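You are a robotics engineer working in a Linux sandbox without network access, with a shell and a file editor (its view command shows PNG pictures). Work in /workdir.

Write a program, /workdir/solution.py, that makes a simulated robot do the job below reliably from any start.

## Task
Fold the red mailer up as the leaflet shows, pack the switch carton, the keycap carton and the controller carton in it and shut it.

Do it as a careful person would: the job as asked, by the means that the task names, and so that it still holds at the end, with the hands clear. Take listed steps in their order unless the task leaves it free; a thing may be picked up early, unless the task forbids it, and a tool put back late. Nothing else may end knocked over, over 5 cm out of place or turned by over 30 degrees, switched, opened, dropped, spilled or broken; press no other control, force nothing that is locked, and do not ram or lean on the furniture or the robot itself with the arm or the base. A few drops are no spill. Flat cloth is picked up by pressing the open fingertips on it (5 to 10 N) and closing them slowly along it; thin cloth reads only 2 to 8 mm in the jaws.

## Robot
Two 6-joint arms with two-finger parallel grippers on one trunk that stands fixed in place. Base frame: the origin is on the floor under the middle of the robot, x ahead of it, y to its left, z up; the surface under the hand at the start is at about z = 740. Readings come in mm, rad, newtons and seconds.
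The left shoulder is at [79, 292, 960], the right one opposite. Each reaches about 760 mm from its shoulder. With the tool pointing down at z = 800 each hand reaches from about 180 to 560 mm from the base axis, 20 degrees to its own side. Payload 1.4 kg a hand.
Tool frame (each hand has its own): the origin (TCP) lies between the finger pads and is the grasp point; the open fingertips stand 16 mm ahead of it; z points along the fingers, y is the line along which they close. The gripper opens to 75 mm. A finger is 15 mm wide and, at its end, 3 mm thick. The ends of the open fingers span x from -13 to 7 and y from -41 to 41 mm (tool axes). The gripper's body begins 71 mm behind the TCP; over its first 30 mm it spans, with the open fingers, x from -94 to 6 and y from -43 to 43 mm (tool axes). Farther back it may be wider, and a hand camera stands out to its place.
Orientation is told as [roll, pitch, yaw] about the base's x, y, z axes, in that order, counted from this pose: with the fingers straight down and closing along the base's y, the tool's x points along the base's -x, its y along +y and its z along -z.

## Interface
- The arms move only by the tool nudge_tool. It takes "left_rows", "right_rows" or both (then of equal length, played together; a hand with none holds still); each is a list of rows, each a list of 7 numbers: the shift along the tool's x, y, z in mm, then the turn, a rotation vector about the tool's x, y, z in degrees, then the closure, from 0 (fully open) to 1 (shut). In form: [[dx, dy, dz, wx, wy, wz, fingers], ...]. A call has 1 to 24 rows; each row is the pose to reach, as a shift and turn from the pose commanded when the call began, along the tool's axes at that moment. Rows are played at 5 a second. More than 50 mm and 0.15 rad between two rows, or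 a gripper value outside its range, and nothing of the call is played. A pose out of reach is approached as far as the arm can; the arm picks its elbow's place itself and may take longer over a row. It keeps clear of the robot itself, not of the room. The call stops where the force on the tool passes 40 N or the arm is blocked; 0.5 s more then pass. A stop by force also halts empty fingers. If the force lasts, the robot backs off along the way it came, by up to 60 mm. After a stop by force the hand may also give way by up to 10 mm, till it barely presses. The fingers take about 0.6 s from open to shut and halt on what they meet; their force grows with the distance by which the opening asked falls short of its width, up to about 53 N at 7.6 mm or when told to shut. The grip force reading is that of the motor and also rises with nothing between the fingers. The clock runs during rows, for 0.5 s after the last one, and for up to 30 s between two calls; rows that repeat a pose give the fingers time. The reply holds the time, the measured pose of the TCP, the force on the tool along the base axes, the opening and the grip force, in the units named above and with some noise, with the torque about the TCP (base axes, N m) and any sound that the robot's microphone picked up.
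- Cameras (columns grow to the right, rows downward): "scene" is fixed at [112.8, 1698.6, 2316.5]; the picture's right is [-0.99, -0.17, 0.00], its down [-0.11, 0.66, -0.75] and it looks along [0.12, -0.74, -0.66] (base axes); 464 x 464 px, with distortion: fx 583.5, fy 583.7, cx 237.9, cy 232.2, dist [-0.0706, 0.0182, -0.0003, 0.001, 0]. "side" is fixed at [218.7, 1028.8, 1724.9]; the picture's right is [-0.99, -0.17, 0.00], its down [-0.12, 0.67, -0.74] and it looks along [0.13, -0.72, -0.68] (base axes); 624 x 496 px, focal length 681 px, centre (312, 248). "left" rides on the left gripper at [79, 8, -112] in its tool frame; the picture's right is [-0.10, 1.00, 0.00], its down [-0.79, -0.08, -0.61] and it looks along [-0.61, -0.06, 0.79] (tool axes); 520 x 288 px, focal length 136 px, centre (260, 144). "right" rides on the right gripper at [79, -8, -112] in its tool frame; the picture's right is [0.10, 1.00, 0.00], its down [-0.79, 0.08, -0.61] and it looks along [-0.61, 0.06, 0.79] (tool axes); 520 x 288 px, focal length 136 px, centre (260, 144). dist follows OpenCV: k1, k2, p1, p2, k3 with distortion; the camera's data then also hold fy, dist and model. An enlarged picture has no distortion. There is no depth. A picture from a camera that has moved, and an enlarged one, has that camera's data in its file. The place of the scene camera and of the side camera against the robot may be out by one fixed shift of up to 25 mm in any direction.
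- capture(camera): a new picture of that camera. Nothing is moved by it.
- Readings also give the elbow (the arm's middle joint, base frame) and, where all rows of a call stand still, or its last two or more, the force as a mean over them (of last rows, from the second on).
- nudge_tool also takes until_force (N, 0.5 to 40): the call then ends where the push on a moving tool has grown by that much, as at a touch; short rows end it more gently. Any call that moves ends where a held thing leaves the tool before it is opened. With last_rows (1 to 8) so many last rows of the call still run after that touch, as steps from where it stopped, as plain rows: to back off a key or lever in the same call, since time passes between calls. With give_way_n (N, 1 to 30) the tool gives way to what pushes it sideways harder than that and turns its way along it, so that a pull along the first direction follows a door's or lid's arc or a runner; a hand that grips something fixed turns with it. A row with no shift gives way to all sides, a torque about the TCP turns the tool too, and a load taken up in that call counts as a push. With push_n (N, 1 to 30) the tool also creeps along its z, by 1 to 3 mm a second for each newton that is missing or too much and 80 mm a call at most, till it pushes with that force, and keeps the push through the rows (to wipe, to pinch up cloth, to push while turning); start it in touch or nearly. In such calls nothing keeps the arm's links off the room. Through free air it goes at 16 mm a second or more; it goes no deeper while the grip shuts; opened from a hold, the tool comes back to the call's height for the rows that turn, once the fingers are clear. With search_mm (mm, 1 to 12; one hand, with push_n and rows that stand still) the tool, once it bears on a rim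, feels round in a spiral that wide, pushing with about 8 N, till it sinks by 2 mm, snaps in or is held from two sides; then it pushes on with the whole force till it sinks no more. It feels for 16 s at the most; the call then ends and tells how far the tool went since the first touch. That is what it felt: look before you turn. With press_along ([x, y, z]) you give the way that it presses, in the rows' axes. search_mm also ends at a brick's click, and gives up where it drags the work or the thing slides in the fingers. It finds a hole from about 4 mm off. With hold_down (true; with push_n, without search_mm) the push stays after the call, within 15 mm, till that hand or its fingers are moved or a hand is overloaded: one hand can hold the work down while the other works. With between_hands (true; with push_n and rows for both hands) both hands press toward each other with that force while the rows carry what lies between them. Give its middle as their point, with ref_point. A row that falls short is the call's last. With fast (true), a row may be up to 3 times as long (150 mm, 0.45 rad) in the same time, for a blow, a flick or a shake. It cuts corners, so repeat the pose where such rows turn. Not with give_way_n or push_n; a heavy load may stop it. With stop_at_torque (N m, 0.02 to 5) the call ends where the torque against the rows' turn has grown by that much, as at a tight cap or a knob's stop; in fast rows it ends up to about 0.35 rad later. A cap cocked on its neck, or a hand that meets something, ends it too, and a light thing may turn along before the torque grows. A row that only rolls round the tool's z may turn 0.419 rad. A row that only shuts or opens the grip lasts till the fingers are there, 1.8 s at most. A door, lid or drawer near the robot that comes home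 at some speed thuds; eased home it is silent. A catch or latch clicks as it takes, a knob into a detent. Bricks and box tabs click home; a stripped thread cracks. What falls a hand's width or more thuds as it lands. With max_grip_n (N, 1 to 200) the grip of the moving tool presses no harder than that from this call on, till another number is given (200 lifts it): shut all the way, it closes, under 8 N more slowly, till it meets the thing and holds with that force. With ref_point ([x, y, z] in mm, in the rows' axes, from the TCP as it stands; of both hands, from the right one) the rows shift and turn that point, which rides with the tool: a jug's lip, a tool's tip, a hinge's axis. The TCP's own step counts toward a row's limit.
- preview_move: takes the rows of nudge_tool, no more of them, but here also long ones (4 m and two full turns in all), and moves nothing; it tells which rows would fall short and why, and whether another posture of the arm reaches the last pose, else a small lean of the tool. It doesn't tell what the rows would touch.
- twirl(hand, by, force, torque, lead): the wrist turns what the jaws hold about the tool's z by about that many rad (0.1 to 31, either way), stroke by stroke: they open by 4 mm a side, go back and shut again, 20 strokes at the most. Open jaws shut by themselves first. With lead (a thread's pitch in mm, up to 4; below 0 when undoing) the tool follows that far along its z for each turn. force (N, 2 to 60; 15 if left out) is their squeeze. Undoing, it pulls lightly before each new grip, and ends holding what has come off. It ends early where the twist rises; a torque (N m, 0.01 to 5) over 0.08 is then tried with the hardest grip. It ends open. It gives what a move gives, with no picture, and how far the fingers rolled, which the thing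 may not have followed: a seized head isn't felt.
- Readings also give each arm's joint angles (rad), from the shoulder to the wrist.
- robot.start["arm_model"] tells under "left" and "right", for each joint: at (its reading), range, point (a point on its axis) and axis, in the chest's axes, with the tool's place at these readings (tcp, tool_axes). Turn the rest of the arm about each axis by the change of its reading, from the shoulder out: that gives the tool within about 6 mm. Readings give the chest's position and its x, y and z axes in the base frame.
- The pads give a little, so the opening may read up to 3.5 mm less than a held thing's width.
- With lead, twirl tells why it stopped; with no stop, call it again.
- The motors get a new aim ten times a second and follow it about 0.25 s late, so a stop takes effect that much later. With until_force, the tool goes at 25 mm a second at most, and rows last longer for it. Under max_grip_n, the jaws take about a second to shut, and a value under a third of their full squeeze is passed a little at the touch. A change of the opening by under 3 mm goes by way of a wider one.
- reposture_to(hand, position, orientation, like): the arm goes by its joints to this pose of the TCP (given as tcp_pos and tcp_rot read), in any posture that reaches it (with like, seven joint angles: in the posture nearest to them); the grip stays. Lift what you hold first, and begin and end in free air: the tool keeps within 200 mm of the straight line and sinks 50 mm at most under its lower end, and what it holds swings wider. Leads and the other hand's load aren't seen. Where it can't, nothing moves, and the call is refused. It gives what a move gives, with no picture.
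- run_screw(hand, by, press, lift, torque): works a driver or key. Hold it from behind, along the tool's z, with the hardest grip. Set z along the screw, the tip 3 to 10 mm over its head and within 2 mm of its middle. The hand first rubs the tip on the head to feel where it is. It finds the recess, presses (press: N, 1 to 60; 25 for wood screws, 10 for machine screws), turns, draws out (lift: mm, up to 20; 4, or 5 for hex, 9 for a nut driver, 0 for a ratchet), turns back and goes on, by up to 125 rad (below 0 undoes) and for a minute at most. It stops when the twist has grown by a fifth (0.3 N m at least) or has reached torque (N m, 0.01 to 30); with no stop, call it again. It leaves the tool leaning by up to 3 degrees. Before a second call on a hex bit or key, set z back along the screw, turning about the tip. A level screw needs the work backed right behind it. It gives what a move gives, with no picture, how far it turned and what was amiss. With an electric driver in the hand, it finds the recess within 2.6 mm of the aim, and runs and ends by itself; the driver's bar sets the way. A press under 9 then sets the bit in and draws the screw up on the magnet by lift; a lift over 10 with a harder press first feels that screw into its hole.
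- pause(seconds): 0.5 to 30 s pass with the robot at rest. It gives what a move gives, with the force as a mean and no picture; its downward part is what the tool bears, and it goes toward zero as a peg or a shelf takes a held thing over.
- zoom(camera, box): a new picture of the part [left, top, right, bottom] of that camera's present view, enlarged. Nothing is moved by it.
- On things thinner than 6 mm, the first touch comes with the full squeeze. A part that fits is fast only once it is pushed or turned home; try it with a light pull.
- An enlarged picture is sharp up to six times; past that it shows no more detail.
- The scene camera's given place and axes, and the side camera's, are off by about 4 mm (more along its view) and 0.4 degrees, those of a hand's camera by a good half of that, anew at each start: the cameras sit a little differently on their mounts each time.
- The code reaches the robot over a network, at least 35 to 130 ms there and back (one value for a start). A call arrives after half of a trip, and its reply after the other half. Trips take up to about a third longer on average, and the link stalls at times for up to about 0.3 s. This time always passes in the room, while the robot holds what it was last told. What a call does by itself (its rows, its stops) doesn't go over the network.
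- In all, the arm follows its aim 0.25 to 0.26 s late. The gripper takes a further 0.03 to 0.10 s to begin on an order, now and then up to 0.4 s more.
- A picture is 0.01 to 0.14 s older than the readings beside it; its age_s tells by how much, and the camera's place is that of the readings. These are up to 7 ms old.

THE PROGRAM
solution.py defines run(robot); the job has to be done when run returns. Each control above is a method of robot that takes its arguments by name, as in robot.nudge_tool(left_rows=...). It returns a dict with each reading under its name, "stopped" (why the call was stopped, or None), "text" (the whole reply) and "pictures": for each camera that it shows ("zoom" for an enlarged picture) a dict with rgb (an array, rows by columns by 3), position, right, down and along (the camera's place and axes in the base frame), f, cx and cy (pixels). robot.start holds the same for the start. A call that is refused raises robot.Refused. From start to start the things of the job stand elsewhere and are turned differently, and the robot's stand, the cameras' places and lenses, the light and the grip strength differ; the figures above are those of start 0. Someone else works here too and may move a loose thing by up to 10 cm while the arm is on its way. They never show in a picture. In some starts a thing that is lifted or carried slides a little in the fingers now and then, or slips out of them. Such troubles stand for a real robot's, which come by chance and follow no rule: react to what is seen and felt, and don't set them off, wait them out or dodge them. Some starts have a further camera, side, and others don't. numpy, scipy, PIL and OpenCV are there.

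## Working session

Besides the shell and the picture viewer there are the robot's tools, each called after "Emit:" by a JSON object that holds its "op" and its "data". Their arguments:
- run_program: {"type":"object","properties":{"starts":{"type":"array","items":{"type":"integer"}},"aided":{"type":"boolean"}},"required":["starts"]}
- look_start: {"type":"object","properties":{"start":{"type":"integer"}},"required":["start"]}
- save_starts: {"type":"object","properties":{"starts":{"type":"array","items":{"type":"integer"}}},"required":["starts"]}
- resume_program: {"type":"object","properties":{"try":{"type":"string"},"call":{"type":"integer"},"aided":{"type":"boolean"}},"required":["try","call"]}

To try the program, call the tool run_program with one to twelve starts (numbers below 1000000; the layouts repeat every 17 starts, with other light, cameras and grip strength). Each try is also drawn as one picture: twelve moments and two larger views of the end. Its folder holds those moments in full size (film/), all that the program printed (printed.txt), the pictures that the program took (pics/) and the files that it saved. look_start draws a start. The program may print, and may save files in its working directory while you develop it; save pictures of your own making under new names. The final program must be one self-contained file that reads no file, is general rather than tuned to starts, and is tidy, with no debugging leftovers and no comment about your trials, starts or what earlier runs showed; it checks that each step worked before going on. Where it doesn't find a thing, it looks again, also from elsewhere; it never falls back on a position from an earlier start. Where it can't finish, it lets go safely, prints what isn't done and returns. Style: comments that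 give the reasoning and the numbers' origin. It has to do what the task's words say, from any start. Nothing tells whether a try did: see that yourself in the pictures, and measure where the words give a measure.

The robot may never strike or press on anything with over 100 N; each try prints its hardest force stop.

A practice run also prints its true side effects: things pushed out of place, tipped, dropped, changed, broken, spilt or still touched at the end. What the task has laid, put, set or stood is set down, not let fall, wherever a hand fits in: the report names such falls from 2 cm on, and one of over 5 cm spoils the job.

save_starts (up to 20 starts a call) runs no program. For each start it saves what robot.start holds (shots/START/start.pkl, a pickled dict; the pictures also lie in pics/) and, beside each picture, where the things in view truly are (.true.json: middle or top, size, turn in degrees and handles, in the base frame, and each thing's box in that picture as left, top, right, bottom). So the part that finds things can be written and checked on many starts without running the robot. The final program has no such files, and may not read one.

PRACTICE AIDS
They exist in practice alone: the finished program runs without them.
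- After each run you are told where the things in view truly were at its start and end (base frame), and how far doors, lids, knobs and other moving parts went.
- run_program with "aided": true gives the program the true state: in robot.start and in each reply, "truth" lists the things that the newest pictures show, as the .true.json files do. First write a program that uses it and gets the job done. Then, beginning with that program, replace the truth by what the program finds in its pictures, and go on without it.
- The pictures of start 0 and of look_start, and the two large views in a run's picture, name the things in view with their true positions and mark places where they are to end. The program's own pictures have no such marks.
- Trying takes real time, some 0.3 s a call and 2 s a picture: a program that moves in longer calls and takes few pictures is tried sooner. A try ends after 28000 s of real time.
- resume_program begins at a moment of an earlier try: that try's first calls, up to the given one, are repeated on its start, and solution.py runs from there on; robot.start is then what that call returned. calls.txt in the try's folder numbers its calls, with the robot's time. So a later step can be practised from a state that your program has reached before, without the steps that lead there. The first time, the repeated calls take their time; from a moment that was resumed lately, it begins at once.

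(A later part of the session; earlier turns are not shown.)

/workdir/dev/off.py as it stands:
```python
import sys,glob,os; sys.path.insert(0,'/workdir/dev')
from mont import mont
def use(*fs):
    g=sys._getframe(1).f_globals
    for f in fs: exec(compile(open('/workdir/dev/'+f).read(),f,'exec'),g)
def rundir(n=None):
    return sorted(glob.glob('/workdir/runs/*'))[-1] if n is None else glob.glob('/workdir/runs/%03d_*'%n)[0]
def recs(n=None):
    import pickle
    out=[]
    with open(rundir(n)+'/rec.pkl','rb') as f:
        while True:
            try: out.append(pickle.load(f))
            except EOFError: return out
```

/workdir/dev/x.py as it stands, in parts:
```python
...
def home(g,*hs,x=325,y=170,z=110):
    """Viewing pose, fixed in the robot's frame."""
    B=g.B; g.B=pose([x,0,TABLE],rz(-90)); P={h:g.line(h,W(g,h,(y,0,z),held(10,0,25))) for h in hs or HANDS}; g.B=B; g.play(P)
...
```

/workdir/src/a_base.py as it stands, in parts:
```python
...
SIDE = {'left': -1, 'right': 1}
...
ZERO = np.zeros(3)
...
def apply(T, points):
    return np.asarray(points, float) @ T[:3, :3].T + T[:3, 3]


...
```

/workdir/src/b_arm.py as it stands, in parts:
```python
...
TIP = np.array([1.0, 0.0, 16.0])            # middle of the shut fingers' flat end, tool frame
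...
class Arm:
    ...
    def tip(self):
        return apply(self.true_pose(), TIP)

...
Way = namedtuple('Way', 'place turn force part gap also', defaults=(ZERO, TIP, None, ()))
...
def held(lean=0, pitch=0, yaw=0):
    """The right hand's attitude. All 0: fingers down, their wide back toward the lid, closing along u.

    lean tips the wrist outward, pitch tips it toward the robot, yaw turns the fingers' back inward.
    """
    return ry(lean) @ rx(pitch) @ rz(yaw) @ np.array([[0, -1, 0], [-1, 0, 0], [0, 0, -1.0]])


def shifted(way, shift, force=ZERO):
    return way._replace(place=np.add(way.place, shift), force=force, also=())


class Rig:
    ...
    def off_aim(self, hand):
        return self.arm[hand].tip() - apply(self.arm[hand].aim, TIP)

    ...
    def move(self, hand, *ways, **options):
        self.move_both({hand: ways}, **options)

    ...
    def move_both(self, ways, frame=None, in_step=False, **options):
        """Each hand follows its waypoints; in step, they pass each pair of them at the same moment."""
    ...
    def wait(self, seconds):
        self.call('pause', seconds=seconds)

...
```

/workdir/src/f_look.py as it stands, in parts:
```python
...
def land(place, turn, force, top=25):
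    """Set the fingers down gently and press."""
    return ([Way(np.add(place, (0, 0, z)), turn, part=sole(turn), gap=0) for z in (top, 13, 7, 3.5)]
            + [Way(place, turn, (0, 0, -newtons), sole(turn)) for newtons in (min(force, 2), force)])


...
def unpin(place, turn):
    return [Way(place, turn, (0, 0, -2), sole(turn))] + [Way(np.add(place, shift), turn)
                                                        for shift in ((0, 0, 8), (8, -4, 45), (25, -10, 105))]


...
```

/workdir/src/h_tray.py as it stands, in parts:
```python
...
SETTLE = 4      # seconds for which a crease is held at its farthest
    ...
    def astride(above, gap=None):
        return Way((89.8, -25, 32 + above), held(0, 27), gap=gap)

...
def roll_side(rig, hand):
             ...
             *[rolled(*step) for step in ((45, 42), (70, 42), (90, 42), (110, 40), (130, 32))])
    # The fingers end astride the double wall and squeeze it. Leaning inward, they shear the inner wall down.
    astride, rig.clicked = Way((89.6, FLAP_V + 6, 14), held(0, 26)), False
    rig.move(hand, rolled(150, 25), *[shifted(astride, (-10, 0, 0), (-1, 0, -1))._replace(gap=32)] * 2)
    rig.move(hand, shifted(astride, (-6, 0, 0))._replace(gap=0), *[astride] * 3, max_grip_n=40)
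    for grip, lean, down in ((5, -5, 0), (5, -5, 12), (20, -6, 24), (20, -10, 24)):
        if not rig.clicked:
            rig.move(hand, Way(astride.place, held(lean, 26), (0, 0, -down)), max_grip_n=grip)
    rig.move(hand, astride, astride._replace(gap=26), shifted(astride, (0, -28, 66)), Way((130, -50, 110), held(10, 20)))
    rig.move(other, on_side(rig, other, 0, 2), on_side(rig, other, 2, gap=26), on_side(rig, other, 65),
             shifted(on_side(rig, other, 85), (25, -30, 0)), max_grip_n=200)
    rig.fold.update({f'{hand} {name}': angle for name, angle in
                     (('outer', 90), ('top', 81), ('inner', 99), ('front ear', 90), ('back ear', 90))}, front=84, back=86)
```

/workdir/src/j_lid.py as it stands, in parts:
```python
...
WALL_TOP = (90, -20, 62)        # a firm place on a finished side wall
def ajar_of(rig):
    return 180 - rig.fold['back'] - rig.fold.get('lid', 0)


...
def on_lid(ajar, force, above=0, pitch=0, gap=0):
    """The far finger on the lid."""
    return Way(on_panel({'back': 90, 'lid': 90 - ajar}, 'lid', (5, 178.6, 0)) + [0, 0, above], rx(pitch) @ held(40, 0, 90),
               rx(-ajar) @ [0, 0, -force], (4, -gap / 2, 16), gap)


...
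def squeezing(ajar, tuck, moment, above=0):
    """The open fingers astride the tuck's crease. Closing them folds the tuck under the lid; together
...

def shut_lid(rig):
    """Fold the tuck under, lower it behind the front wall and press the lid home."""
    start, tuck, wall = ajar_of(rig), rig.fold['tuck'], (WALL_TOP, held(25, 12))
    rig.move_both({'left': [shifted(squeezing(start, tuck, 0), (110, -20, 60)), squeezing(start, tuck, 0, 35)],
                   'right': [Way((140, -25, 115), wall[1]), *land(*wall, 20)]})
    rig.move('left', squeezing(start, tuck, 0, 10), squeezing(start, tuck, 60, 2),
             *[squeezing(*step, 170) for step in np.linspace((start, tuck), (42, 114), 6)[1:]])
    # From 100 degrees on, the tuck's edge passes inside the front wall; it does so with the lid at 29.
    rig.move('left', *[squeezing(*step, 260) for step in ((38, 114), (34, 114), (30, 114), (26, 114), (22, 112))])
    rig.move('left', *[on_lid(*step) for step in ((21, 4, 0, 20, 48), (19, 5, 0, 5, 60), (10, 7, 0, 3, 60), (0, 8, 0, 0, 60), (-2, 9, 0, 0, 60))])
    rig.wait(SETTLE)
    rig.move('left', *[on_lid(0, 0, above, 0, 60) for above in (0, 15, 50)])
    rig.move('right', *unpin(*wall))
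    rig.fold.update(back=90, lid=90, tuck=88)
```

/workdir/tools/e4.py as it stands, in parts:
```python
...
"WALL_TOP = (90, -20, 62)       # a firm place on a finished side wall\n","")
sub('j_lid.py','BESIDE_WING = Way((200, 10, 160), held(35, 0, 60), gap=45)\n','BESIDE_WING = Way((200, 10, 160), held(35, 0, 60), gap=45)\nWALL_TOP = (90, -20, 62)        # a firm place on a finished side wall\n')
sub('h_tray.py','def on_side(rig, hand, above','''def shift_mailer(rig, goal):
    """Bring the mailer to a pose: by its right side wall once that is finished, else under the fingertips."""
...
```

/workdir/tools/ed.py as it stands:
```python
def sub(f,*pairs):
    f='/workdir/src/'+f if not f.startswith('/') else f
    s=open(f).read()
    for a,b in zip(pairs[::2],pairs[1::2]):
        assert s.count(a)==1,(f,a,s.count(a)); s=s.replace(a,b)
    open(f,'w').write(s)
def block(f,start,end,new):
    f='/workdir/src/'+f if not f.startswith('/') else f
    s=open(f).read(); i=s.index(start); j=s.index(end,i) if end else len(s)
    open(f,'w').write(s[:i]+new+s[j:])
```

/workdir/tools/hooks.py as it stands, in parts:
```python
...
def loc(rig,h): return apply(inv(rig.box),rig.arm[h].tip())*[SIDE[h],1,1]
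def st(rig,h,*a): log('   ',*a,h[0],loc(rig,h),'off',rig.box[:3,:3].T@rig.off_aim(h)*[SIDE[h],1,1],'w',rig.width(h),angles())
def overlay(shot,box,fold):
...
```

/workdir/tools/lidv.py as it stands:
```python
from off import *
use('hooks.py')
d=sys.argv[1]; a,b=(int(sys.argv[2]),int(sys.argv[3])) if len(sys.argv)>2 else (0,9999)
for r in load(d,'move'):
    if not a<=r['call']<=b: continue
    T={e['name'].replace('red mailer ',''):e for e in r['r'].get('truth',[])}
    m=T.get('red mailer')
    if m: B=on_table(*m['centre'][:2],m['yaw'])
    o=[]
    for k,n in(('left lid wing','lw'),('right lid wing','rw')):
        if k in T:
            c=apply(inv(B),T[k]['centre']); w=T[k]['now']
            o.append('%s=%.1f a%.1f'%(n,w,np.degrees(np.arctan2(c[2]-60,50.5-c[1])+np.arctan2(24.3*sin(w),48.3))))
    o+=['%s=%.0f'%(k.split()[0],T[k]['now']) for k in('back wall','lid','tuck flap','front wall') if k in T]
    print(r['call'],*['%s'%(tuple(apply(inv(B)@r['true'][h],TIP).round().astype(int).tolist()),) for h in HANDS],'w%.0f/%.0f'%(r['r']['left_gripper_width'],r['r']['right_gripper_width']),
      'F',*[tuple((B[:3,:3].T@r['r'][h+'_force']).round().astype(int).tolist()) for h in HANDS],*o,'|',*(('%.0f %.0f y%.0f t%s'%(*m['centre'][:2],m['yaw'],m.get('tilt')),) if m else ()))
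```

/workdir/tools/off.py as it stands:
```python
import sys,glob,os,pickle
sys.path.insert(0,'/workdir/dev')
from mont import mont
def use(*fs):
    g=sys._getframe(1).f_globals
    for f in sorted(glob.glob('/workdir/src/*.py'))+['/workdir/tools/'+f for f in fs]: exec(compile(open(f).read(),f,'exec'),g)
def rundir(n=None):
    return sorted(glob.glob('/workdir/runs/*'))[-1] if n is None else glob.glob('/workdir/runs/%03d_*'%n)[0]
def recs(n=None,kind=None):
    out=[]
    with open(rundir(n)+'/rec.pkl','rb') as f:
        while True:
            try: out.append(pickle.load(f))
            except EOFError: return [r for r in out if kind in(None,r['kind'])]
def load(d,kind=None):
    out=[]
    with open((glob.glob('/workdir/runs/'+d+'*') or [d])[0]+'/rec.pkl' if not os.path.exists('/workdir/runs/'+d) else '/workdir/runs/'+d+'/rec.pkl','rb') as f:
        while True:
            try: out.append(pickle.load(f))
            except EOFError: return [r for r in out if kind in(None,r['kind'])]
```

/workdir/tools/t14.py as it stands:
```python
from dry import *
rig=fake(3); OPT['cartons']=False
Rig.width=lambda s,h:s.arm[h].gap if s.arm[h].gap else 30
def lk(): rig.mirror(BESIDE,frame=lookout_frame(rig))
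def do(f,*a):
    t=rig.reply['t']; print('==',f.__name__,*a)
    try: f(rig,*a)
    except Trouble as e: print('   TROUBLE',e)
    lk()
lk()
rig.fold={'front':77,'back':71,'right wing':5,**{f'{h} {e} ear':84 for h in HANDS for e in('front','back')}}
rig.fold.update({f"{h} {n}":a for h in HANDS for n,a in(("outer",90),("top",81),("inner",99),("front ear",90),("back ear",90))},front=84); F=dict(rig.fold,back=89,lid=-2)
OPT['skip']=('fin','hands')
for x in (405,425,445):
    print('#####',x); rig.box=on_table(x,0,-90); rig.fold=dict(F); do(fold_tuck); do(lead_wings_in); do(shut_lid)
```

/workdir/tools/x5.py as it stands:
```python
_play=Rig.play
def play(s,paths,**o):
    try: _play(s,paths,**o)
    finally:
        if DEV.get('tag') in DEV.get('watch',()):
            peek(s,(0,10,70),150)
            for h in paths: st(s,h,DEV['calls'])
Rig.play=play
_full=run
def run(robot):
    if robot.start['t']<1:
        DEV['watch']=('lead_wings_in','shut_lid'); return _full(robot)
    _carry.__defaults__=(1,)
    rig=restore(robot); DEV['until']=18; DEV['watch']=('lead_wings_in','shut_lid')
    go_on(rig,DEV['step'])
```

View /workdir/pics/m.png

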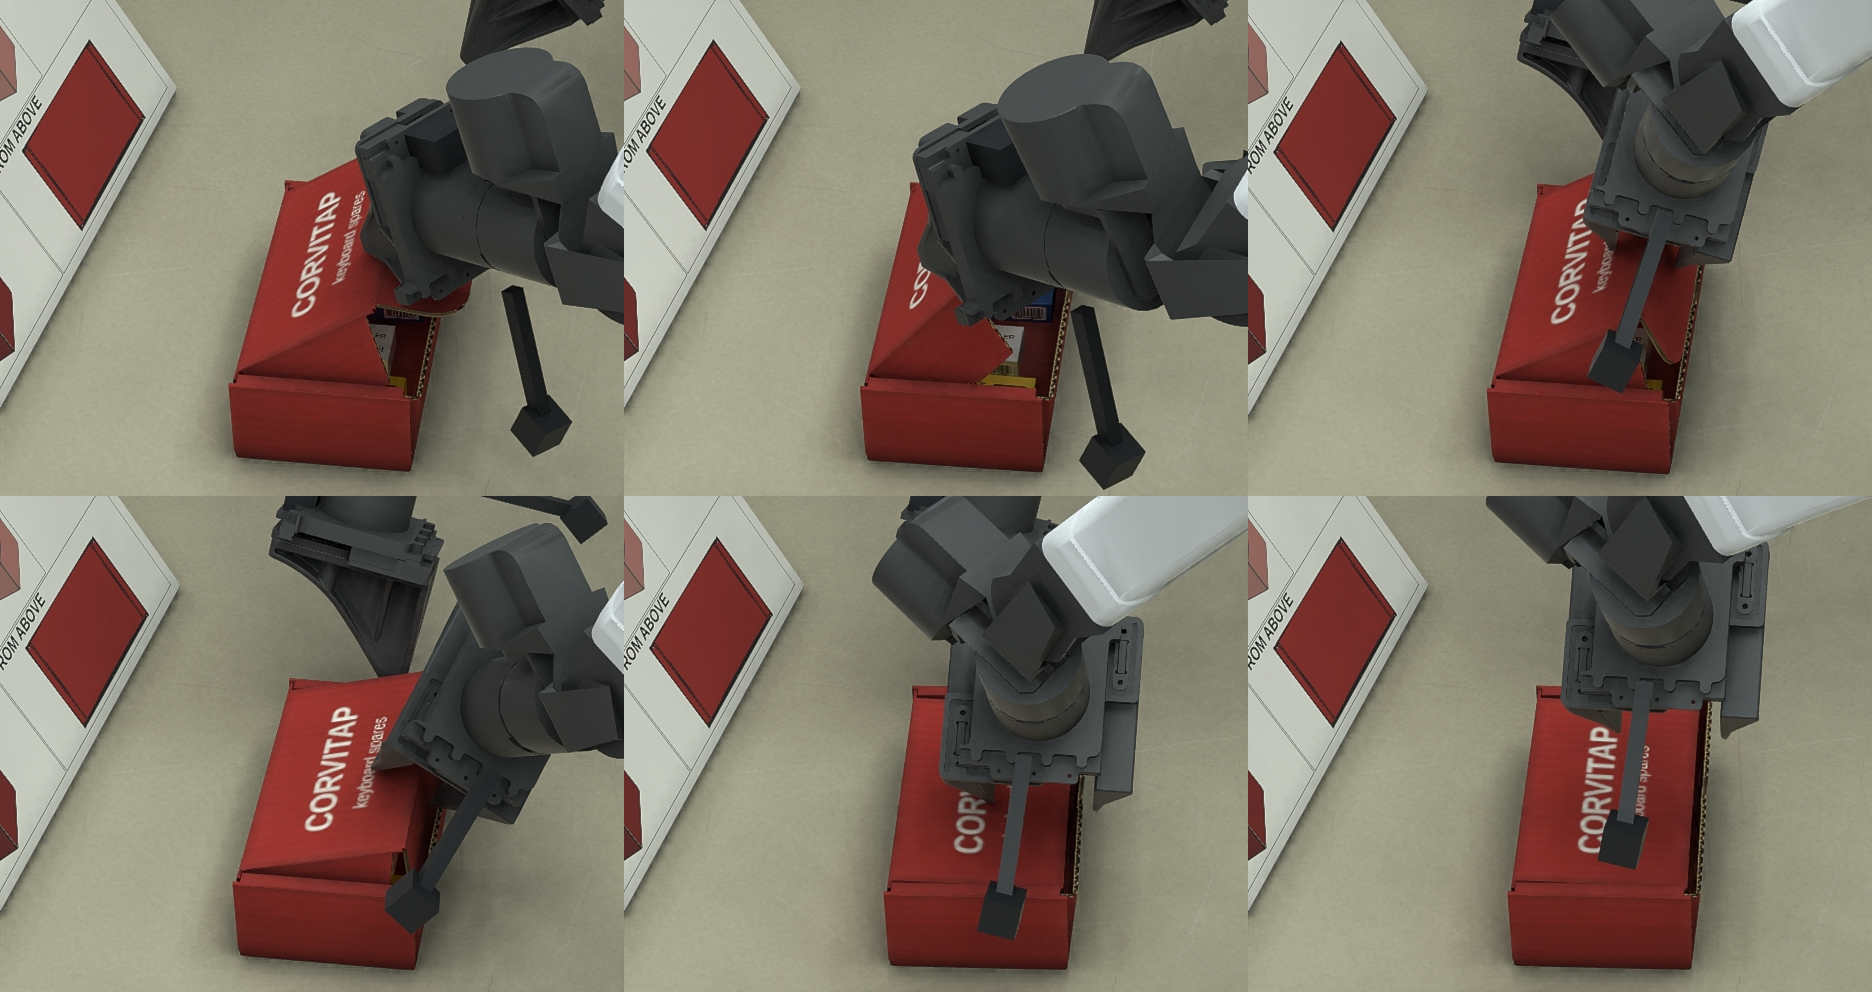

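```bash
cd /workdir; grep -n "off_aim" src/*.py; cat src/g_cartons.py src/i_pack.py
```

```text
src/b_arm.py:174:    def off_aim(self, hand):
src/i_pack.py:24:    if rig.off_aim(hand)[2] > 7:
# ------------------------------------------------------------------------------------- the cartons
# A carton's frame is laid like the mailer's: u across it, v along it.

SIZES = {'switch': (38, 80, 19), 'keycap': (40, 80, 16), 'controller': (32, 60, 16)}
# The hand's outermost points (camera, rails, motor) and the corner of the robot's own shelf, with room.
HAND_HULL = np.array([[107, 0, -122], [88, 0, -103], *product((-94, 6), (-43, 43), (-71, -94)), [-74, 0, -160]])
SHELF_X, SHELF_Z = 190, 862
SURVEY_VIEWS = Way((380, 270, 170), held(), gap=0), Way((350, 480, 150), held(0, 15)), Way((240, 400, 170), held(10, 15))
# Beside the work and clear of the hands, in easy reach for packing: (x, distance from the middle).
PARKING = list(product((480, 370, 425), (375, 425)))
LOW, HIGH = 26, 76      # how high a carton is carried over the other cartons and over the 62 mm walls
Taken = namedtuple('Taken', 'hand name frame pitch')


def carton_pixels(shot, name, table):
    """Which pixels have a carton's colour, and which tell anything at all (black ones don't).

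    Blue against red, as a logarithm and counted from the table's own, is -1.3 for the yellow
    carton, 1.2 for the blue one and 0.2 for the white one."""
    R, G, B = (np.log(cv2.GaussianBlur(shot.rgb, (0, 0), 0.7) + 3) - table).transpose(2, 0, 1)
    own = {'switch': (B - R < -0.45) & (G - R > -0.4), 'keycap': B - R > 0.55,
           'controller': (B - R > 0.09) & (B - R < 0.5)}[name]
    known = np.maximum(R, B) > -0.85
    return own & known, known


def find_carton(shots, name, middle=(420, 0), reach=(300, 520), mm=2.5, doubted=()):
    """A carton's pose from its patch in a top view, or None; patches at `doubted` places come last.

    The view is laid at half the carton's height: a slanted look then widens the patch alike to both
    sides, by up to that height."""
    width, length, height = SIZES[name]
    x, y = np.meshgrid(*[centre + np.arange(-half, half, mm) for centre, half in zip(middle, reach)])
    points, votes = np.dstack([x, y, np.full_like(x, TABLE + height / 2)]), 0
    for shot in shots:
        bare = (shot.at(shot.background, points) > 0.9) & (x > 280) & (x < max(560, middle[0] + 60))
        if bare.sum() > 100:
            table = np.log(np.median(shot.at(shot.rgb, points)[bare], 0) + 3)
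            own, known = carton_pixels(shot, name, table)
            distance = np.linalg.norm(points - shot.camera[:3, 3], axis=2) / 300
            votes = votes + shot.at(2.0 * own - known, points) / distance ** 4
    patches = cv2.morphologyEx(np.atleast_2d(votes > 0).astype('u1'), cv2.MORPH_CLOSE, np.ones((int(8 / mm) | 1,) * 2, 'u1'))
    patches = cv2.morphologyEx(patches, cv2.MORPH_OPEN, np.ones((int(5 / mm) | 1,) * 2, 'u1'))
    best, found = np.inf, None
    for outline in cv2.findContours(patches, cv2.RETR_EXTERNAL, cv2.CHAIN_APPROX_NONE)[0]:
        centre, sides, angle = cv2.minAreaRect(outline)
        if min(sides) > 2:
            place, size = np.array([x[0, 0], y[0, 0]]) + mm * np.array(centre), (np.sort(sides) + 1) * mm
            likely = np.clip(size, (width + 3, length + 3), (width + height, length + height))
            unlike = 1.5 * np.abs(np.log(size / likely)).sum() + 1 - cv2.contourArea(outline) / np.prod(sides)
            rank = unlike + sum(np.linalg.norm(place - other) < 30 for other in doubted)
            if unlike < 0.7 and rank < best:
                best, found = rank, on_table(*place, angle + 90 * (sides[0] > sides[1]))
    return found


def survey(rig, names):
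    """Look over the table from several places for these cartons. They are a little different each time."""
    aside = 20 * (len(rig.doubted) % 3 - 1)
    shots = [shot for way in SURVEY_VIEWS for shot in shots_from(rig, shifted(way, (aside, 0, aside)), AHEAD)]
    for name in names:
        carton = find_carton(shots, name, doubted=rig.doubted)
        if carton is not None:
            rig.cartons[name] = carton


def usable(rig, hand, way, frame):
    """Whether a waypoint is in reach, with the elbow bent, the joints off their limits and the hand off the shelf."""
    arm, T = rig.arm[hand], rig.resolve(hand, way, frame).pose
    hull = apply(T, HAND_HULL)
    if ((hull[:, 0] < SHELF_X) & (hull[:, 2] < SHELF_Z)).any():
        return False
    q, miss = arm.readings_for(T, arm.chain.at)
    return miss < 1 and np.minimum(q - arm.chain.low, arm.chain.high - q).min() > 0.1 and q[2] > 0.35


def grip_on(pitch, lean=0, above=0, gap=None):
    """The fingers across a carton, their ends 4 mm over the table. Pitched fingers are set back so
    that they cross the middle of its sides; leaning ones are raised for the lower finger's sake."""
    return Way((0, -26 * sin(pitch), 4 + 22 * sin(abs(lean)) + above), held(lean, pitch), gap=gap)


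def choose_grip(rig, hand, frames, pitches):
    """The first pitch and frame in which the hand can come down on a carton, or None."""
    for pitch, frame in product(pitches, frames):
        if all(usable(rig, hand, grip_on(pitch, 0, above), frame) for above in (60, 0)):
            return frame, pitch
    return None


def hand_for(place):
    return 'left' if place[1, 3] > 0 else 'right'


def slide_nearer(rig, hand, name, pitch):
    """Slide a carton under a fingertip, by up to 10 cm, toward where it can be taken whichever way it lies."""
    carton, turn = rig.cartons[name], held(0, pitch)
    frame, top = on_table(*carton[:2, 3], -90), np.array([0, 0, SIZES[name][2]])
    way = np.array([375 - abs(carton[1, 3]), 440 - carton[0, 3], 0])
    way *= min(1, 100 / np.linalg.norm(way))
    rig.move(hand, *land(top, turn, 5), *[sliding(top + share * way, turn, way, 5) for share in np.linspace(0.2, 1, 5)],
             Way(top + way, turn), Way(top + way + [0, 0, 45], turn), frame=frame)
    rig.cartons[name] = pose(frame[:3, :3] @ (way * [SIDE[hand], 1, 1])) @ carton


def look_closely(rig, name, pitches):
    """Hover over a carton and see it from near. Tell the hand, its pitch, and whether it can take the
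    carton or only touch it; or None if the carton does not lie as expected."""
    carton = rig.cartons.pop(name)
    hand, ends = hand_for(carton), sorted((carton, carton @ pose(R=rz(180))), key=lambda frame: -frame[0, 1])
    grip = choose_grip(rig, hand, ends, pitches)
    touch = grip or choose_grip(rig, hand, [on_table(*carton[:2, 3], -90)], (-16, 0, 25, 37, 46))
    if touch:
        frame, pitch = touch
        rig.swing(hand, grip_on(pitch, 0, 60, FULL_GAP), frame)
        seen = find_carton([rig.shot(hand, [160, 10, 360, 170])], name, frame[:2, 3], (90, 90), 1)
        if seen is not None:
            rig.cartons[name] = seen = seen @ pose(R=rz(180 * (seen[:3, 0] @ frame[:3, 0] < 0)))
            return (hand, pitch, bool(grip)) if near(seen, frame, 25, 15 if grip else 180) else None
    rig.doubted.append(carton[:2, 3])
    return None


def pick(rig, name, pitches):
    """Take a carton up, with a close look just before."""
    width = SIZES[name][0]
    for _ in range(8):
        if name not in rig.cartons:
            survey(rig, [name])
        sight = name in rig.cartons and look_closely(rig, name, pitches)
        if not sight:
            continue
        (hand, pitch, in_reach), frame = sight, rig.cartons[name]
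        if not in_reach:
            slide_nearer(rig, hand, name, pitch)
            continue
        rig.move(hand, *[grip_on(pitch, 0, above, width + 24) for above in (28, 12, 0, 0)], frame=frame)
        rig.grip([hand], 0, 20)
        if 12 < rig.width(hand) < width + 6:
            rig.carrying = Taken(hand, name, frame, pitch)
            rig.move(hand, grip_on(pitch, 0, LOW), frame=frame)
            return rig.carrying
        rig.grip([hand], FULL_GAP)
        rig.move(hand, grip_on(pitch, 0, 60), frame=frame)
    raise Trouble(f'the {name} carton could not be found and picked up')


def check_held(rig):
    if rig.width(rig.carrying.hand) < 12:
        raise Trouble(f'the {rig.carrying.name} carton slipped out')


def set_down(rig, spot):
    hand, name, _, pitch = rig.carrying
    rig.move(hand, *[grip_on(pitch, 0, above) for above in (LOW, 8, 1, 0)], frame=spot)
    check_held(rig)
    rig.grip([hand], rig.width(hand) + 16)
    rig.cartons[name], rig.carrying = spot, None
    rig.move(hand, grip_on(pitch, 0, 30), grip_on(pitch, 0, 60), frame=spot)


def put_back(rig):
    """After a mishap with a carton: set it down where it was taken or, if it is lost, forget where that was."""
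    hand, name, frame, pitch = rig.carrying
    try:
        rig.grip([hand], 0, 20)     # a stop halts the fingers, so they may stand open round nothing
        check_held(rig)
        rise = pose([0, 0, max(0, TABLE + HIGH + 4 - rig.arm[hand].tip()[2])])
        rig.move(hand, Row(rise @ rig.arm[hand].true_pose(), np.zeros(6), None), grip_on(pitch, 0, HIGH), frame=frame)
        rig.resync(hand)
        set_down(rig, frame)
    except Trouble as trouble:
        print(f'While putting the {name} carton back: {trouble}')
        del rig.cartons[name]
        rig.carrying = None


def footprint(name, carton):
    width, length, _ = SIZES[name]
    return apply(carton, [(u * width, v * length, 0) for u, v in product((-0.5, 0, 0.5), np.linspace(-0.5, 0.5, 5))])


def parked(rig, name):
    carton = rig.cartons.get(name, AHEAD)
    return 355 < carton[0, 3] < 500 and 360 < abs(carton[1, 3]) < 440 and abs(carton[0, 1]) > cos(20)


def park(rig, name):
    """Move a carton out of the way of the folding, to the first place that leaves room for the fingers."""
    hand, _, _, pitch = pick(rig, name, (0, 12, 25, 37))
    others = np.vstack([apply(rig.box, place_rim(panel_poses(rig.fold).values(), RIM))]
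                       + [footprint(other, carton) for other, carton in rig.cartons.items() if other != name])

    def room(spot):
        gaps = np.linalg.norm(footprint(name, spot)[:, None, :2] - others[:, :2], axis=2)
        return min(gaps.min(), 25) if usable(rig, hand, grip_on(pitch, 0, 60), spot) else -1

    set_down(rig, max((on_table(x, -SIDE[hand] * y, -90) for x, y in PARKING), key=room))


# ----------------------------------------------------------------------------------------- packing
# Where across the tray each carton goes. The thick fingers fit between the side walls only within
# 40 mm of the middle, or within 55 mm if they lean 12 degrees toward it. The last carton needs a gap
# of 48 mm for itself and the fingers; this leaves it 62, and 14 mm on each side for the wings.

BERTHS = {'switch': -51, 'keycap': 50, 'controller': -1}
PACKING_PITCH = 25      # keeps the fingers' back off the lid and their front off the front wall


def pack(rig, name):
    """Set a carton down in the tray, lengthwise, and clear of where the tuck and the wings will come."""
    hand = pick(rig, name, [PACKING_PITCH]).hand
    berth = BERTHS[name] * SIDE[hand]
    lean = -12 * round(berth / 50)

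    def over(u, above, v=5, lean=lean):
        return shifted(grip_on(PACKING_PITCH, lean, above), (u, v, 0))

    rig.move(hand, over(180, LOW, -20, 0))
    check_held(rig)
    rig.move(hand, over(150, HIGH, -20, 0), over(berth, HIGH, -10), over(berth, HIGH - 6), over(berth, HIGH - 6))
    check_held(rig)
    rig.move(hand, *[over(berth, above) for above in (50, 30, 15, 6, CARD, CARD)])
    if rig.off_aim(hand)[2] > 7:
        raise Trouble(f'the {name} carton caught on something')
    rig.grip([hand], rig.width(hand) + 7)
    del rig.cartons[name]
    rig.packed.add(name)
    rig.carrying = None
    rig.move(hand, over(berth, 30), over(berth, 70), over(berth, 85, -25), over(150, 95, -25, 0))


def in_tray(rig, name):
    """Whether a carton was set down there and a good part of its top is seen between the walls."""
    if name not in rig.packed:
        return False
    width, length, height = SIZES[name]
    u, v = np.meshgrid(np.arange(-84, 85, 2.0), np.arange(-48, 49, 2.0))
    points = apply(rig.box, np.dstack([u, v, np.full_like(u, CARD + height)]))
    beside = apply(rig.box, np.dstack([u + 130 * np.sign(u), v, 0 * u]))
    seen = False
    for shot in rig.shots:
        bare = shot.at(shot.background, beside) > 0.9
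        if bare.sum() > 100:
            table = np.log(np.median(shot.at(shot.rgb, beside)[bare], 0) + 3)
            seen = seen | (shot.at(carton_pixels(shot, name, table)[0], points) > 0.5)
    seen = cv2.morphologyEx(np.atleast_2d(seen).astype('u1'), cv2.MORPH_OPEN, np.ones((5, 5), 'u1'))
    return 4 * seen.sum() > 0.3 * width * length
```

```bash
cd /workdir/tools; cat > e_tmp.py <<'EOF'
from ed import *
sub('b_arm.py','''    def off_aim(self, hand):
        return self.arm[hand].tip() - apply(self.arm[hand].aim, TIP)
''','''    def lag(self, hand):
        """How far the fingertips stay behind their aim, along the axes of that hand's waypoints."""
        return (apply(self.arm[hand].aim, TIP) - self.arm[hand].tip()) @ self.box[:3, :3] * [SIDE[hand], 1, 1]
''')
sub('i_pack.py','rig.off_aim(hand)[2] > 7','rig.lag(hand)[2] < -7')
sub('/workdir/tools/hooks.py',"rig.box[:3,:3].T@rig.off_aim(h)*[SIDE[h],1,1]","-rig.lag(h)")
block('j_lid.py','def shut_lid(',None,'''def shut_lid(rig):
    """Fold the tuck under, lower it behind the front wall and press the lid home."""
    start, tuck, wall = ajar_of(rig), rig.fold['tuck'], (WALL_TOP, held(25, 12))
    rig.move_both({'left': [shifted(squeezing(start, tuck, 0), (110, -20, 60)), squeezing(start, tuck, 0, 35)],
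                   'right': [Way((140, -25, 115), wall[1]), *land(*wall, 20)]})
    rig.move('left', squeezing(start, tuck, 0, 10), squeezing(start, tuck, 0, 2))
    # From 100 degrees on, the tuck's edge passes inside the front wall; it does so with the lid at 29.
    # The card's forces are not known well enough for that, so each stroke makes up for the last one's lag.
    lag = ZERO
    for step in (*np.linspace((start, tuck, 60), (43, 112, 140), 6)[1:], (43, 112, 140), (37, 112, 170),
                 (32, 112, 200), (27, 112, 220), (22, 110, 230)):
        way = squeezing(*step)
        rig.move('left', way._replace(place=way.place + lag))
        lag = np.clip(rig.lag('left'), (-5, -25, -6), (5, 25, 8))
    rig.move('left', *[on_lid(*step) for step in ((21, 4, 0, 20, 48), (19, 4, 0, 5, 60), (10, 5, 0, 3, 60), (0, 6, 0, 0, 60), (-2, 7, 0, 0, 60))])
    rig.wait(SETTLE)
    rig.move('left', *[on_lid(0, 0, above, 0, 60) for above in (0, 15, 40)])
    rig.move('right', *unpin(*wall))
    rig.fold.update(back=90, lid=90, tuck=88)


''')
EOF
python3 e_tmp.py; python3 t14.py | grep -v "rail-" | head; ./mk.sh x5.py 083_start13:15
```

```text
##### 405
== fold_tuck
== lead_wings_in
   lead_wings_in:69 [16 rows] LINKS m5/m5 24@15
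== shut_lid
##### 425
== fold_tuck
== lead_wings_in
== shut_lid
##### 445
```

Emit:
{"op": "resume_program", "data": {"try": "083_start13", "call": 271, "aided": true}}

```text
start 13: the program ran to its end; ended at 621 s after 58 calls; force stops 0; side effects: none; picture: runs/086_start13/film.png
truly, at the start (base frame, mm): red mailer middle [303.0, 30.0, 741.0], turned -76.0 degrees; switch carton middle [605.0, 250.0, 749.0], turned 71.0 degrees; red mailer inside top [307.0, 31.0, 743.0], turned -76.0 degrees; keycap carton middle [465.0, -274.0, 748.0], turned 127.0 degrees; controller carton middle [263.0, -231.0, 748.0], turned -102.0 degrees; red mailer right inner wall middle [349.0, -150.0, 741.0], turned to -0.0 degrees (shut 90.0, open 0.0); red mailer right wall top middle [341.0, -120.0, 741.0], turned to -0.0 degrees (shut 90.0, open 0.0); red mailer right outer wall middle [333.0, -89.0, 741.0], turned to -0.0 degrees (shut 90.0, open 0.0); red mailer right front ear middle [254.0, -98.0, 741.0], turned to -0.0 degrees (shut 90.0, open 0.0); red mailer right back ear middle [407.0, -59.0, 741.0], turned to 0.0 degrees (shut 90.0, open 0.0); red mailer left outer wall middle [273.0, 149.0, 741.0], turned to -0.0 degrees (shut 90.0, open 0.0); red mailer left back ear middle [352.0, 159.0, 741.0], turned to 0.0 degrees (shut 90.0, open 0.0); red mailer left wall top middle [265.0, 180.0, 741.0], turned to -0.0 degrees (shut 90.0, open 0.0); red mailer left inner wall middle [257.0, 211.0, 741.0], turned to -0.0 degrees (shut 90.0, open 0.0); red mailer back wall middle [381.0, 50.0, 741.0], turned to -0.0 degrees (shut 90.0, open 0.0); red mailer left front ear middle [199.0, 120.0, 741.0], turned to -0.0 degrees (shut 90.0, open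 0.0)
truly, at the end (base frame, mm): red mailer middle [442.0, 0.0, 741.0], turned -90.0 degrees; switch carton middle [440.0, 54.0, 752.0], turned -1.0 degrees; red mailer inside top [446.0, 0.0, 743.0], turned -90.0 degrees; keycap carton middle [438.0, -53.0, 751.0], turned -178.0 degrees; controller carton middle [443.0, 4.0, 751.0], turned 180.0 degrees; red mailer right wall top middle [442.0, -90.0, 799.0], turned to 92.2 degrees (shut 90.0, open 0.0); red mailer left wall top middle [441.0, 90.0, 800.0], turned to 79.5 degrees (shut 90.0, open 0.0); red mailer right front ear middle [410.0, -90.0, 771.0], turned to 89.4 degrees (shut 90.0, open 0.0); red mailer left front ear middle [409.0, 90.0, 771.0], turned to 89.4 degrees (shut 90.0, open 0.0); red mailer right outer wall middle [442.0, -93.0, 771.0], turned to 89.6 degrees (shut 90.0, open 0.0); red mailer left outer wall middle [441.0, 94.0, 771.0], turned to 89.6 degrees (shut 90.0, open 0.0); red mailer right inner wall middle [442.0, -87.0, 771.0], turned to 87.9 degrees (shut 90.0, open 0.0); red mailer left inner wall middle [441.0, 86.0, 773.0], turned to 99.7 degrees (shut 90.0, open 0.0); red mailer left lid wing middle [442.0, 82.0, 776.0], turned to 88.9 degrees (shut 90.0, open 0.0); red mailer lid middle [442.0, 0.0, 797.0], turned to 91.3 degrees (shut 90.0, open 0.0); red mailer tuck flap middle [393.0, 0.0, 769.0], turned to 88.1 degrees (shut 90.0, open 0.0)
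truly, parts that move: red mailer right inner wall turns from 90 (shut) to 0 (open) degrees: -0 at the start, -0 to 99.5 on the way, 87.9 at the end; red mailer right wall top turns from 90 (shut) to 0 (open) degrees: -0 at the start, -0 to 92.2 on the way, 92.2 at the end; red mailer right outer wall turns from 90 (shut) to 0 (open) degrees: -0 at the start, -0 to 89.6 on the way, 89.6 at the end; red mailer right front ear turns from 90 (shut) to 0 (open) degrees: -0 at the start, -0 to 89.4 on the way, 89.4 at the end; red mailer right back ear turns from 90 (shut) to 0 (open) degrees: 0 at the start, 0 to 89.5 on the way, 89.5 at the end; red mailer left outer wall turns from 90 (shut) to 0 (open) degrees: -0 at the start, -0 to 89.6 on the way, 89.6 at the end; red mailer left back ear turns from 90 (shut) to 0 (open) degrees: 0 at the start, 0 to 0 on the way, 0 at the end; red mailer left wall top turns from 90 (shut) to 0 (open) degrees: -0 at the start, -0 to 79.5 on the way, 79.5 at the end
```

```bash
cd /workdir/tools; python3 lidv.py 086_start13 281 400;  cut -c1-100 ../runs/086_start13/log.txt | tail -26
```

```text
282 (-78, -13, 86) (81, -12, 89) w3/3 F (0, 0, 5) (0, 1, 4) lw=90.7 a62.8 rw=91.7 a63.3 lid=29 | 440 2 y-91 t0
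284 (-23, 12, 145) (82, -13, 88) w0/3 F (-2, -2, 8) (0, 1, 4) lw=85.4 a62.7 rw=91.4 a62.7 back=91 lid=30 tuck=42 front=84 | 441 2 y-91 t0
286 (-22, 12, 146) (137, -56, 135) w0/0 F (-2, -1, 6) (0, -1, 0) lw=85.4 a62.7 rw=85.4 a62.6 back=91 lid=30 tuck=42 | 441 2 y-91 t0
288 (-24, -17, 117) (134, -58, 136) w0/0 F (0, 0, 4) (-1, 1, -1) lw=88.0 a38.4 rw=88.0 a38.4 lid=54 tuck=42 front=84 | 444 -1 y-91 t0
291 (-116, 12, 184) (132, -60, 136) w0/0 F (1, 2, -1) (0, -1, -1) lw=87.2 a54.2 rw=87.2 a53.7 lid=38 tuck=42 | 441 -1 y-89 t0
293 (-242, -29, 148) (239, -35, 151) w0/0 F (0, -1, 0) (0, -1, 0) lw=87.2 a54.2 rw=87.2 a53.7 tuck=42 | 441 -1 y-89 t0
296 (0, -24, 167) (95, -21, 58) w62/0 F (-1, -1, 0) (-1, 1, 17) lw=87.2 a55.1 rw=86.9 a53.7 back=91 lid=38 tuck=42 front=84 | 441 0 y-89 t0
298 (0, -23, 135) (94, -22, 58) w62/0 F (0, 2, 1) (-1, 2, 18) lw=87.2 a54.2 rw=87.0 a53.7 back=91 lid=38 tuck=43 front=84 | 441 0 y-89 t0
300 (0, -26, 128) (94, -22, 58) w60/0 F (0, 3, 1) (-1, 1, 20) lw=87.5 a51.8 rw=87.4 a51.4 back=91 lid=41 tuck=56 front=84 | 441 0 y-89 t0
302 (-2, -25, 118) (94, -22, 59) w57/0 F (0, 1, 2) (0, 1, 19) lw=87.7 a48.1 rw=87.7 a47.7 lid=44 tuck=68 front=84 | 441 0 y-89 t0
304 (-3, -24, 110) (94, -22, 59) w51/0 F (0, 0, 3) (0, 1, 19) lw=87.8 a43.8 rw=87.8 a43.5 lid=48 tuck=80 front=84 | 441 0 y-89 t0
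306 (-3, -20, 108) (94, -21, 59) w46/0 F (0, -1, 4) (0, 0, 19) lw=87.8 a43.8 rw=87.8 a43.5 lid=48 tuck=95 front=84 | 441 0 y-89 t0
308 (-2, -21, 101) (94, -20, 59) w37/0 F (-3, -5, 3) (0, 1, 19) lw=87.9 a41.4 rw=87.9 a41.9 lid=51 tuck=108 front=84 | 441 0 y-90 t0
310 (-2, -20, 101) (94, -20, 59) w39/0 F (-2, -6, 2) (-1, 0, 19) lw=87.9 a41.6 rw=87.9 a41.9 lid=51 tuck=107 front=84 | 441 0 y-90 t0
312 (-2, -20, 95) (94, -20, 59) w39/0 F (1, -1, 2) (-1, 1, 19) lw=88.0 a37.3 rw=88.0 a37.5 lid=55 tuck=113 front=84 | 441 0 y-90 t0
314 (-1, -22, 92) (94, -20, 59) w39/0 F (0, -2, 2) (0, 0, 19) lw=88.0 a36.2 rw=88.0 a36.4 lid=57 tuck=114 front=84 | 441 0 y-90 t0
316 (-1, -24, 87) (94, -21, 59) w39/0 F (0, -1, 4) (1, 0, 19) lw=88.1 a33.0 rw=88.1 a33.0 lid=59 tuck=116 front=84 | 442 0 y-90 t0
318 (-1, -25, 81) (94, -21, 59) w40/0 F (-2, -1, 4) (-1, 1, 19) lw=88.2 a29.8 rw=88.2 a29.8 lid=63 tuck=117 front=84 | 442 0 y-90 t0
320 (-2, -40, 59) (94, -21, 59) w60/0 F (-2, -1, 6) (0, 0, 20) lw=88.9 a1.3 rw=88.8 a0.8 lid=91 tuck=88 front=84 | 442 0 y-90 t0
323 (-1, -45, 105) (94, -21, 58) w60/0 F (0, -2, 0) (0, 0, 20) lw=88.9 a1.3 rw=88.1 a0.8 lid=91 tuck=88 front=84 | 442 0 y-90 t0
325 (0, -46, 105) (118, -31, 169) w60/0 F (0, 0, -1) (0, 0, -1) lw=88.9 a1.3 rw=88.1 a0.8 back=91 lid=91 tuck=88 front=84 | 442 0 y-90 t0
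327 (-239, -33, 149) (244, -34, 150) w0/0 F (1, 1, 0) (-1, 0, 0) lw=88.9 a1.3 rw=88.1 a0.8 lid=91 | 442 0 y-90 t0
    287 r [134.9, -54.7, 134.6] off [-0.1, 0.3, -0.4] w 0.0 back=91 lfe=89 li=100 lw=85 lo=90 lt=79 
    289 l [22.9, -13.0, 116.8] off [-1.5, -6.8, -6.7] w 0.1 front=84 lfe=89 li=100 lw=88 lo=90 lt=79
    292 l [115.6, 8.8, 184.1] off [1.2, 2.8, -2.0] w 0.1 li=100 lw=87 lo=90 lt=79 lid=38 rfe=89 ri=9
lead_wings_in  c292 t582 
look  c295 t586 [0.003] @441 -2 -90 err -0 -1 -1.0 | lid=39/38? tuck=41/42 lw=88/87 rw=87/87
   = st 16 call 293
    297 l [2.2, -23.6, 167.2] off [-1.2, -0.7, -0.8] w 62.4 back=91 front=84 lw=87 lt=79 lid=38 rfe=
    297 r [92.7, -19.5, 58.5] off [4.2, -4.4, -5.4] w 0.0 back=91 front=84 lw=87 lt=79 lid=38 rfe=89
    299 l [2.3, -23.0, 134.9] off [-1.1, -0.1, -0.1] w 62.4 back=91 front=84 lw=87 lt=79 lid=38 rfe=
    301 l [2.2, -25.9, 127.8] off [-1.0, -0.9, 1.6] w 59.8 back=91 front=84 lw=88 lt=79 lid=41 rfe=8
    303 l [4.0, -24.9, 118.1] off [-0.0, -1.2, 0.5] w 56.9 front=84 li=100 lw=88 lt=79 lid=44 rfe=89
    305 l [4.9, -23.6, 110.0] off [2.0, -2.1, -2.6] w 51.4 front=84 li=100 lw=88 lt=79 lid=48 rfe=89
    307 l [4.7, -20.0, 108.1] off [3.9, -2.1, -2.5] w 45.7 front=84 li=100 lw=88 lt=79 lid=48 rfe=89
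    309 l [4.7, -20.5, 101.5] off [5.9, -5.8, -5.3] w 37.4 front=84 li=100 lw=88 lt=79 lid=51 rfe=89
    311 l [4.7, -19.4, 101.1] off [7.0, -8.4, -8.5] w 38.7 front=84 li=100 lw=88 lt=79 lid=51 rfe=89
    313 l [4.0, -19.9, 95.5] off [6.3, -7.3, -9.4] w 39.0 front=84 li=100 lw=88 lt=79 lid=55 rfe=89 
    315 l [3.6, -21.5, 91.7] off [5.9, -4.8, -6.8] w 39.0 front=84 lfe=89 lw=88 lt=79 lid=57 rfe=89 
    317 l [3.5, -23.0, 86.8] off [5.8, -1.5, -3.8] w 38.9 front=84 lfe=89 lw=88 lt=79 lid=59 rfe=89 
    319 l [3.0, -23.7, 80.7] off [5.3, 3.5, 0.1] w 40.2 front=84 lfe=89 lw=88 lt=79 lid=63 rfe=89 ri
    321 l [3.8, -38.9, 58.8] off [1.1, 8.2, -2.2] w 60.5 front=84 lfe=89 lw=89 lt=80 lid=91 rfe=89 r
    324 l [3.7, -44.0, 104.9] off [1.0, 3.1, 1.5] w 60.2 front=84 lfe=89 lw=89 lt=80 lid=91 rfe=89 r
    326 r [116.1, -29.8, 168.9] off [1.1, 0.2, 1.9] w 0.0 back=91 front=84 lfe=89 li=100 lw=89 lo=90
shut_lid  c326 t616 
look  c329 t621 [0.005] @441 -2 -90 err -1 -2 -0.5 | lid=95/91 tuck=84/88 lw=88/89 rt=74/92 ri=100/8
   = st 17 call 327
real time 102.77 cpu 4.59
```

```bash
cd /workdir/tools; cat > e_tmp.py <<'EOF'
from ed import *
sub('j_lid.py',"(27, 112, 220), (22, 110, 230)):","(27, 112, 220), (22, 110, 230), (21, 108, 230)):")
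sub('h_tray.py','''    rig.move(hand, astride, astride._replace(gap=26), shifted(astride, (0, -28, 66)), Way((130, -50, 110), held(10, 20)))
''','''    # A push on the wall's top sends the tabs the last millimetre home.
    rig.move(hand, astride, astride._replace(gap=26), shifted(astride, (0, -28, 60)),
             *[Way((89.6, -27, z), astride.turn, (0, 0, -down), gap=5)
               for z, down in ((72, 0), (66, 0), (62, 2), (62, 20), (62, 20), (62, 2), (72, 0))],
             Way((130, -50, 110), held(10, 20)))
''')
EOF
python3 e_tmp.py; cat ../runs/083_start2/log.txt | cut -c1-200; cat t17.py; cat ../runs/083_start2/calls.txt | sed -n 40,75p | tr '\n' ';'
```

```text
  centre failed right
calibrate  c30 t26 err 1 10 1.2
survey  c39 t35 s 579 288 (-3 12 2) k 686 -201 (6 16 6) c 464 -260 (12 11 -0)
pick switch c52 t58 p12 w37.7 s 550 326 (-0 13 1)
park switch c55 t63 
look  c58 t65 [0.002] @439 57 -106 err 0 10 1.2 | 
   = st 1 call 56
survey  c71 t80 k 685 -199 (5 18 12)
XX pick keycap call 73 Trouble('a pose is out of reach')
XX park keycap call 73 Trouble('a pose is out of reach')
withdraw  c81 t96 
look  c84 t99 [0.001] @440 57 -106 err 1 10 1.2 | 
XX slide_nearer right keycap 37 call 86 Trouble('a pose is out of reach')
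XX pick keycap call 86 Trouble('a pose is out of reach')
XX park keycap call 86 Trouble('a pose is out of reach')
withdraw  c94 t114 
look  c97 t117 [0.001] @439 56 -106 err 0 9 1.2 | 
XX slide_nearer right keycap 37 call 99 Trouble('a pose is out of reach')
XX pick keycap call 99 Trouble('a pose is out of reach')
XX park keycap call 99 Trouble('a pose is out of reach')
withdraw  c107 t132 
look  c110 t135 [0.001] @440 56 -106 err 1 9 1.1 | 
XX slide_nearer right keycap 37 call 112 Trouble('a pose is out of reach')
XX pick keycap call 112 Trouble('a pose is out of reach')
XX park keycap call 112 Trouble('a pose is out of reach')
withdraw  c120 t150 
look  c123 t154 [0.001] @440 56 -106 err 1 9 1.1 | 
withdraw  c131 t163 
real time 123.75 cpu 15.45
from dry import *
import dry
T=pickle.load(open('/workdir/dev/truth.pkl','rb'))
Rig.width=lambda s,h:s.arm[h].gap if s.arm[h].gap else 30
Rig.shot=lambda s,h,b=None:None
G=pick.__globals__
for n in(2,4,10,13,15,16):
    print('####',n); rig=fake(3); m=T[n]['red mailer']; rig.box=on_table(*m['centre'][:2],m['yaw'])
    W={k:on_table(*T[n][k+' carton']['centre'][:2],T[n][k+' carton']['yaw']-90) for k in SIZES}
    G['find_carton']=lambda shots,name,*a,**k:W[name]
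    def sl(rig,h,name,p,f=slide_nearer): f(rig,h,name,p); W[name]=rig.cartons[name]; print('   slid',name,p,W[name][:2,3].round())
    G['slide_nearer']=sl
    rig.mirror(Way(*[CALIBRATION_VIEWS[-1][0]],held(*CALIBRATION_VIEWS[-1][1]),gap=0),frame=AHEAD); survey(rig,SIZES)
    for k in SIZES: park(rig,k); W[k]=rig.cartons[k]; rig.mirror(BESIDE,frame=lookout_frame(rig))
    G['slide_nearer']=slide_nearer if False else sl.__defaults__[0]
rig.fold={f"{h} {n}":a for h in HANDS for n,a in(("outer",90),("top",81),("inner",99),("front ear",90),("back ear",90))}; rig.fold.update(front=84,back=90,lid=3)
for b in((445,25,-85),(380,-60,-100),(490,70,-80)):
    rig.box=on_table(*b); rig.mirror(BESIDE,frame=lookout_frame(rig)); shift_mailer(rig,WORKPLACE); rig.mirror(BESIDE,frame=lookout_frame(rig)); survey(rig,[]); rig.mirror(BESIDE,frame=lookout_frame(rig))
40 40.2 s nudge_tool;41 40.2 s zoom;42 41.8 s nudge_tool;43 47.0 s nudge_tool;44 49.4 s nudge_tool;45 50.3 s nudge_tool;46 51.4 s nudge_tool;47 51.4 s zoom;48 52.9 s nudge_tool;49 52.9 s zoom;50 54.6 s nudge_tool;51 57.8 s nudge_tool;52 58.5 s nudge_tool;53 60.9 s nudge_tool;54 62.5 s nudge_tool;55 63.4 s nudge_tool;56 65.2 s nudge_tool;57 65.3 s capture;58 65.4 s capture;59 70.6 s nudge_tool;60 70.6 s zoom;61 72.8 s nudge_tool;62 72.8 s zoom;63 76.2 s nudge_tool;64 76.2 s capture;65 76.3 s capture;66 78.3 s nudge_tool;67 78.4 s capture;68 78.5 s capture;69 80.1 s nudge_tool;70 80.1 s capture;71 80.2 s capture;72 85.3 s nudge_tool;73 85.3 s zoom;74 86.8 s nudge_tool;75 87.9 s nudge_tool;
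```

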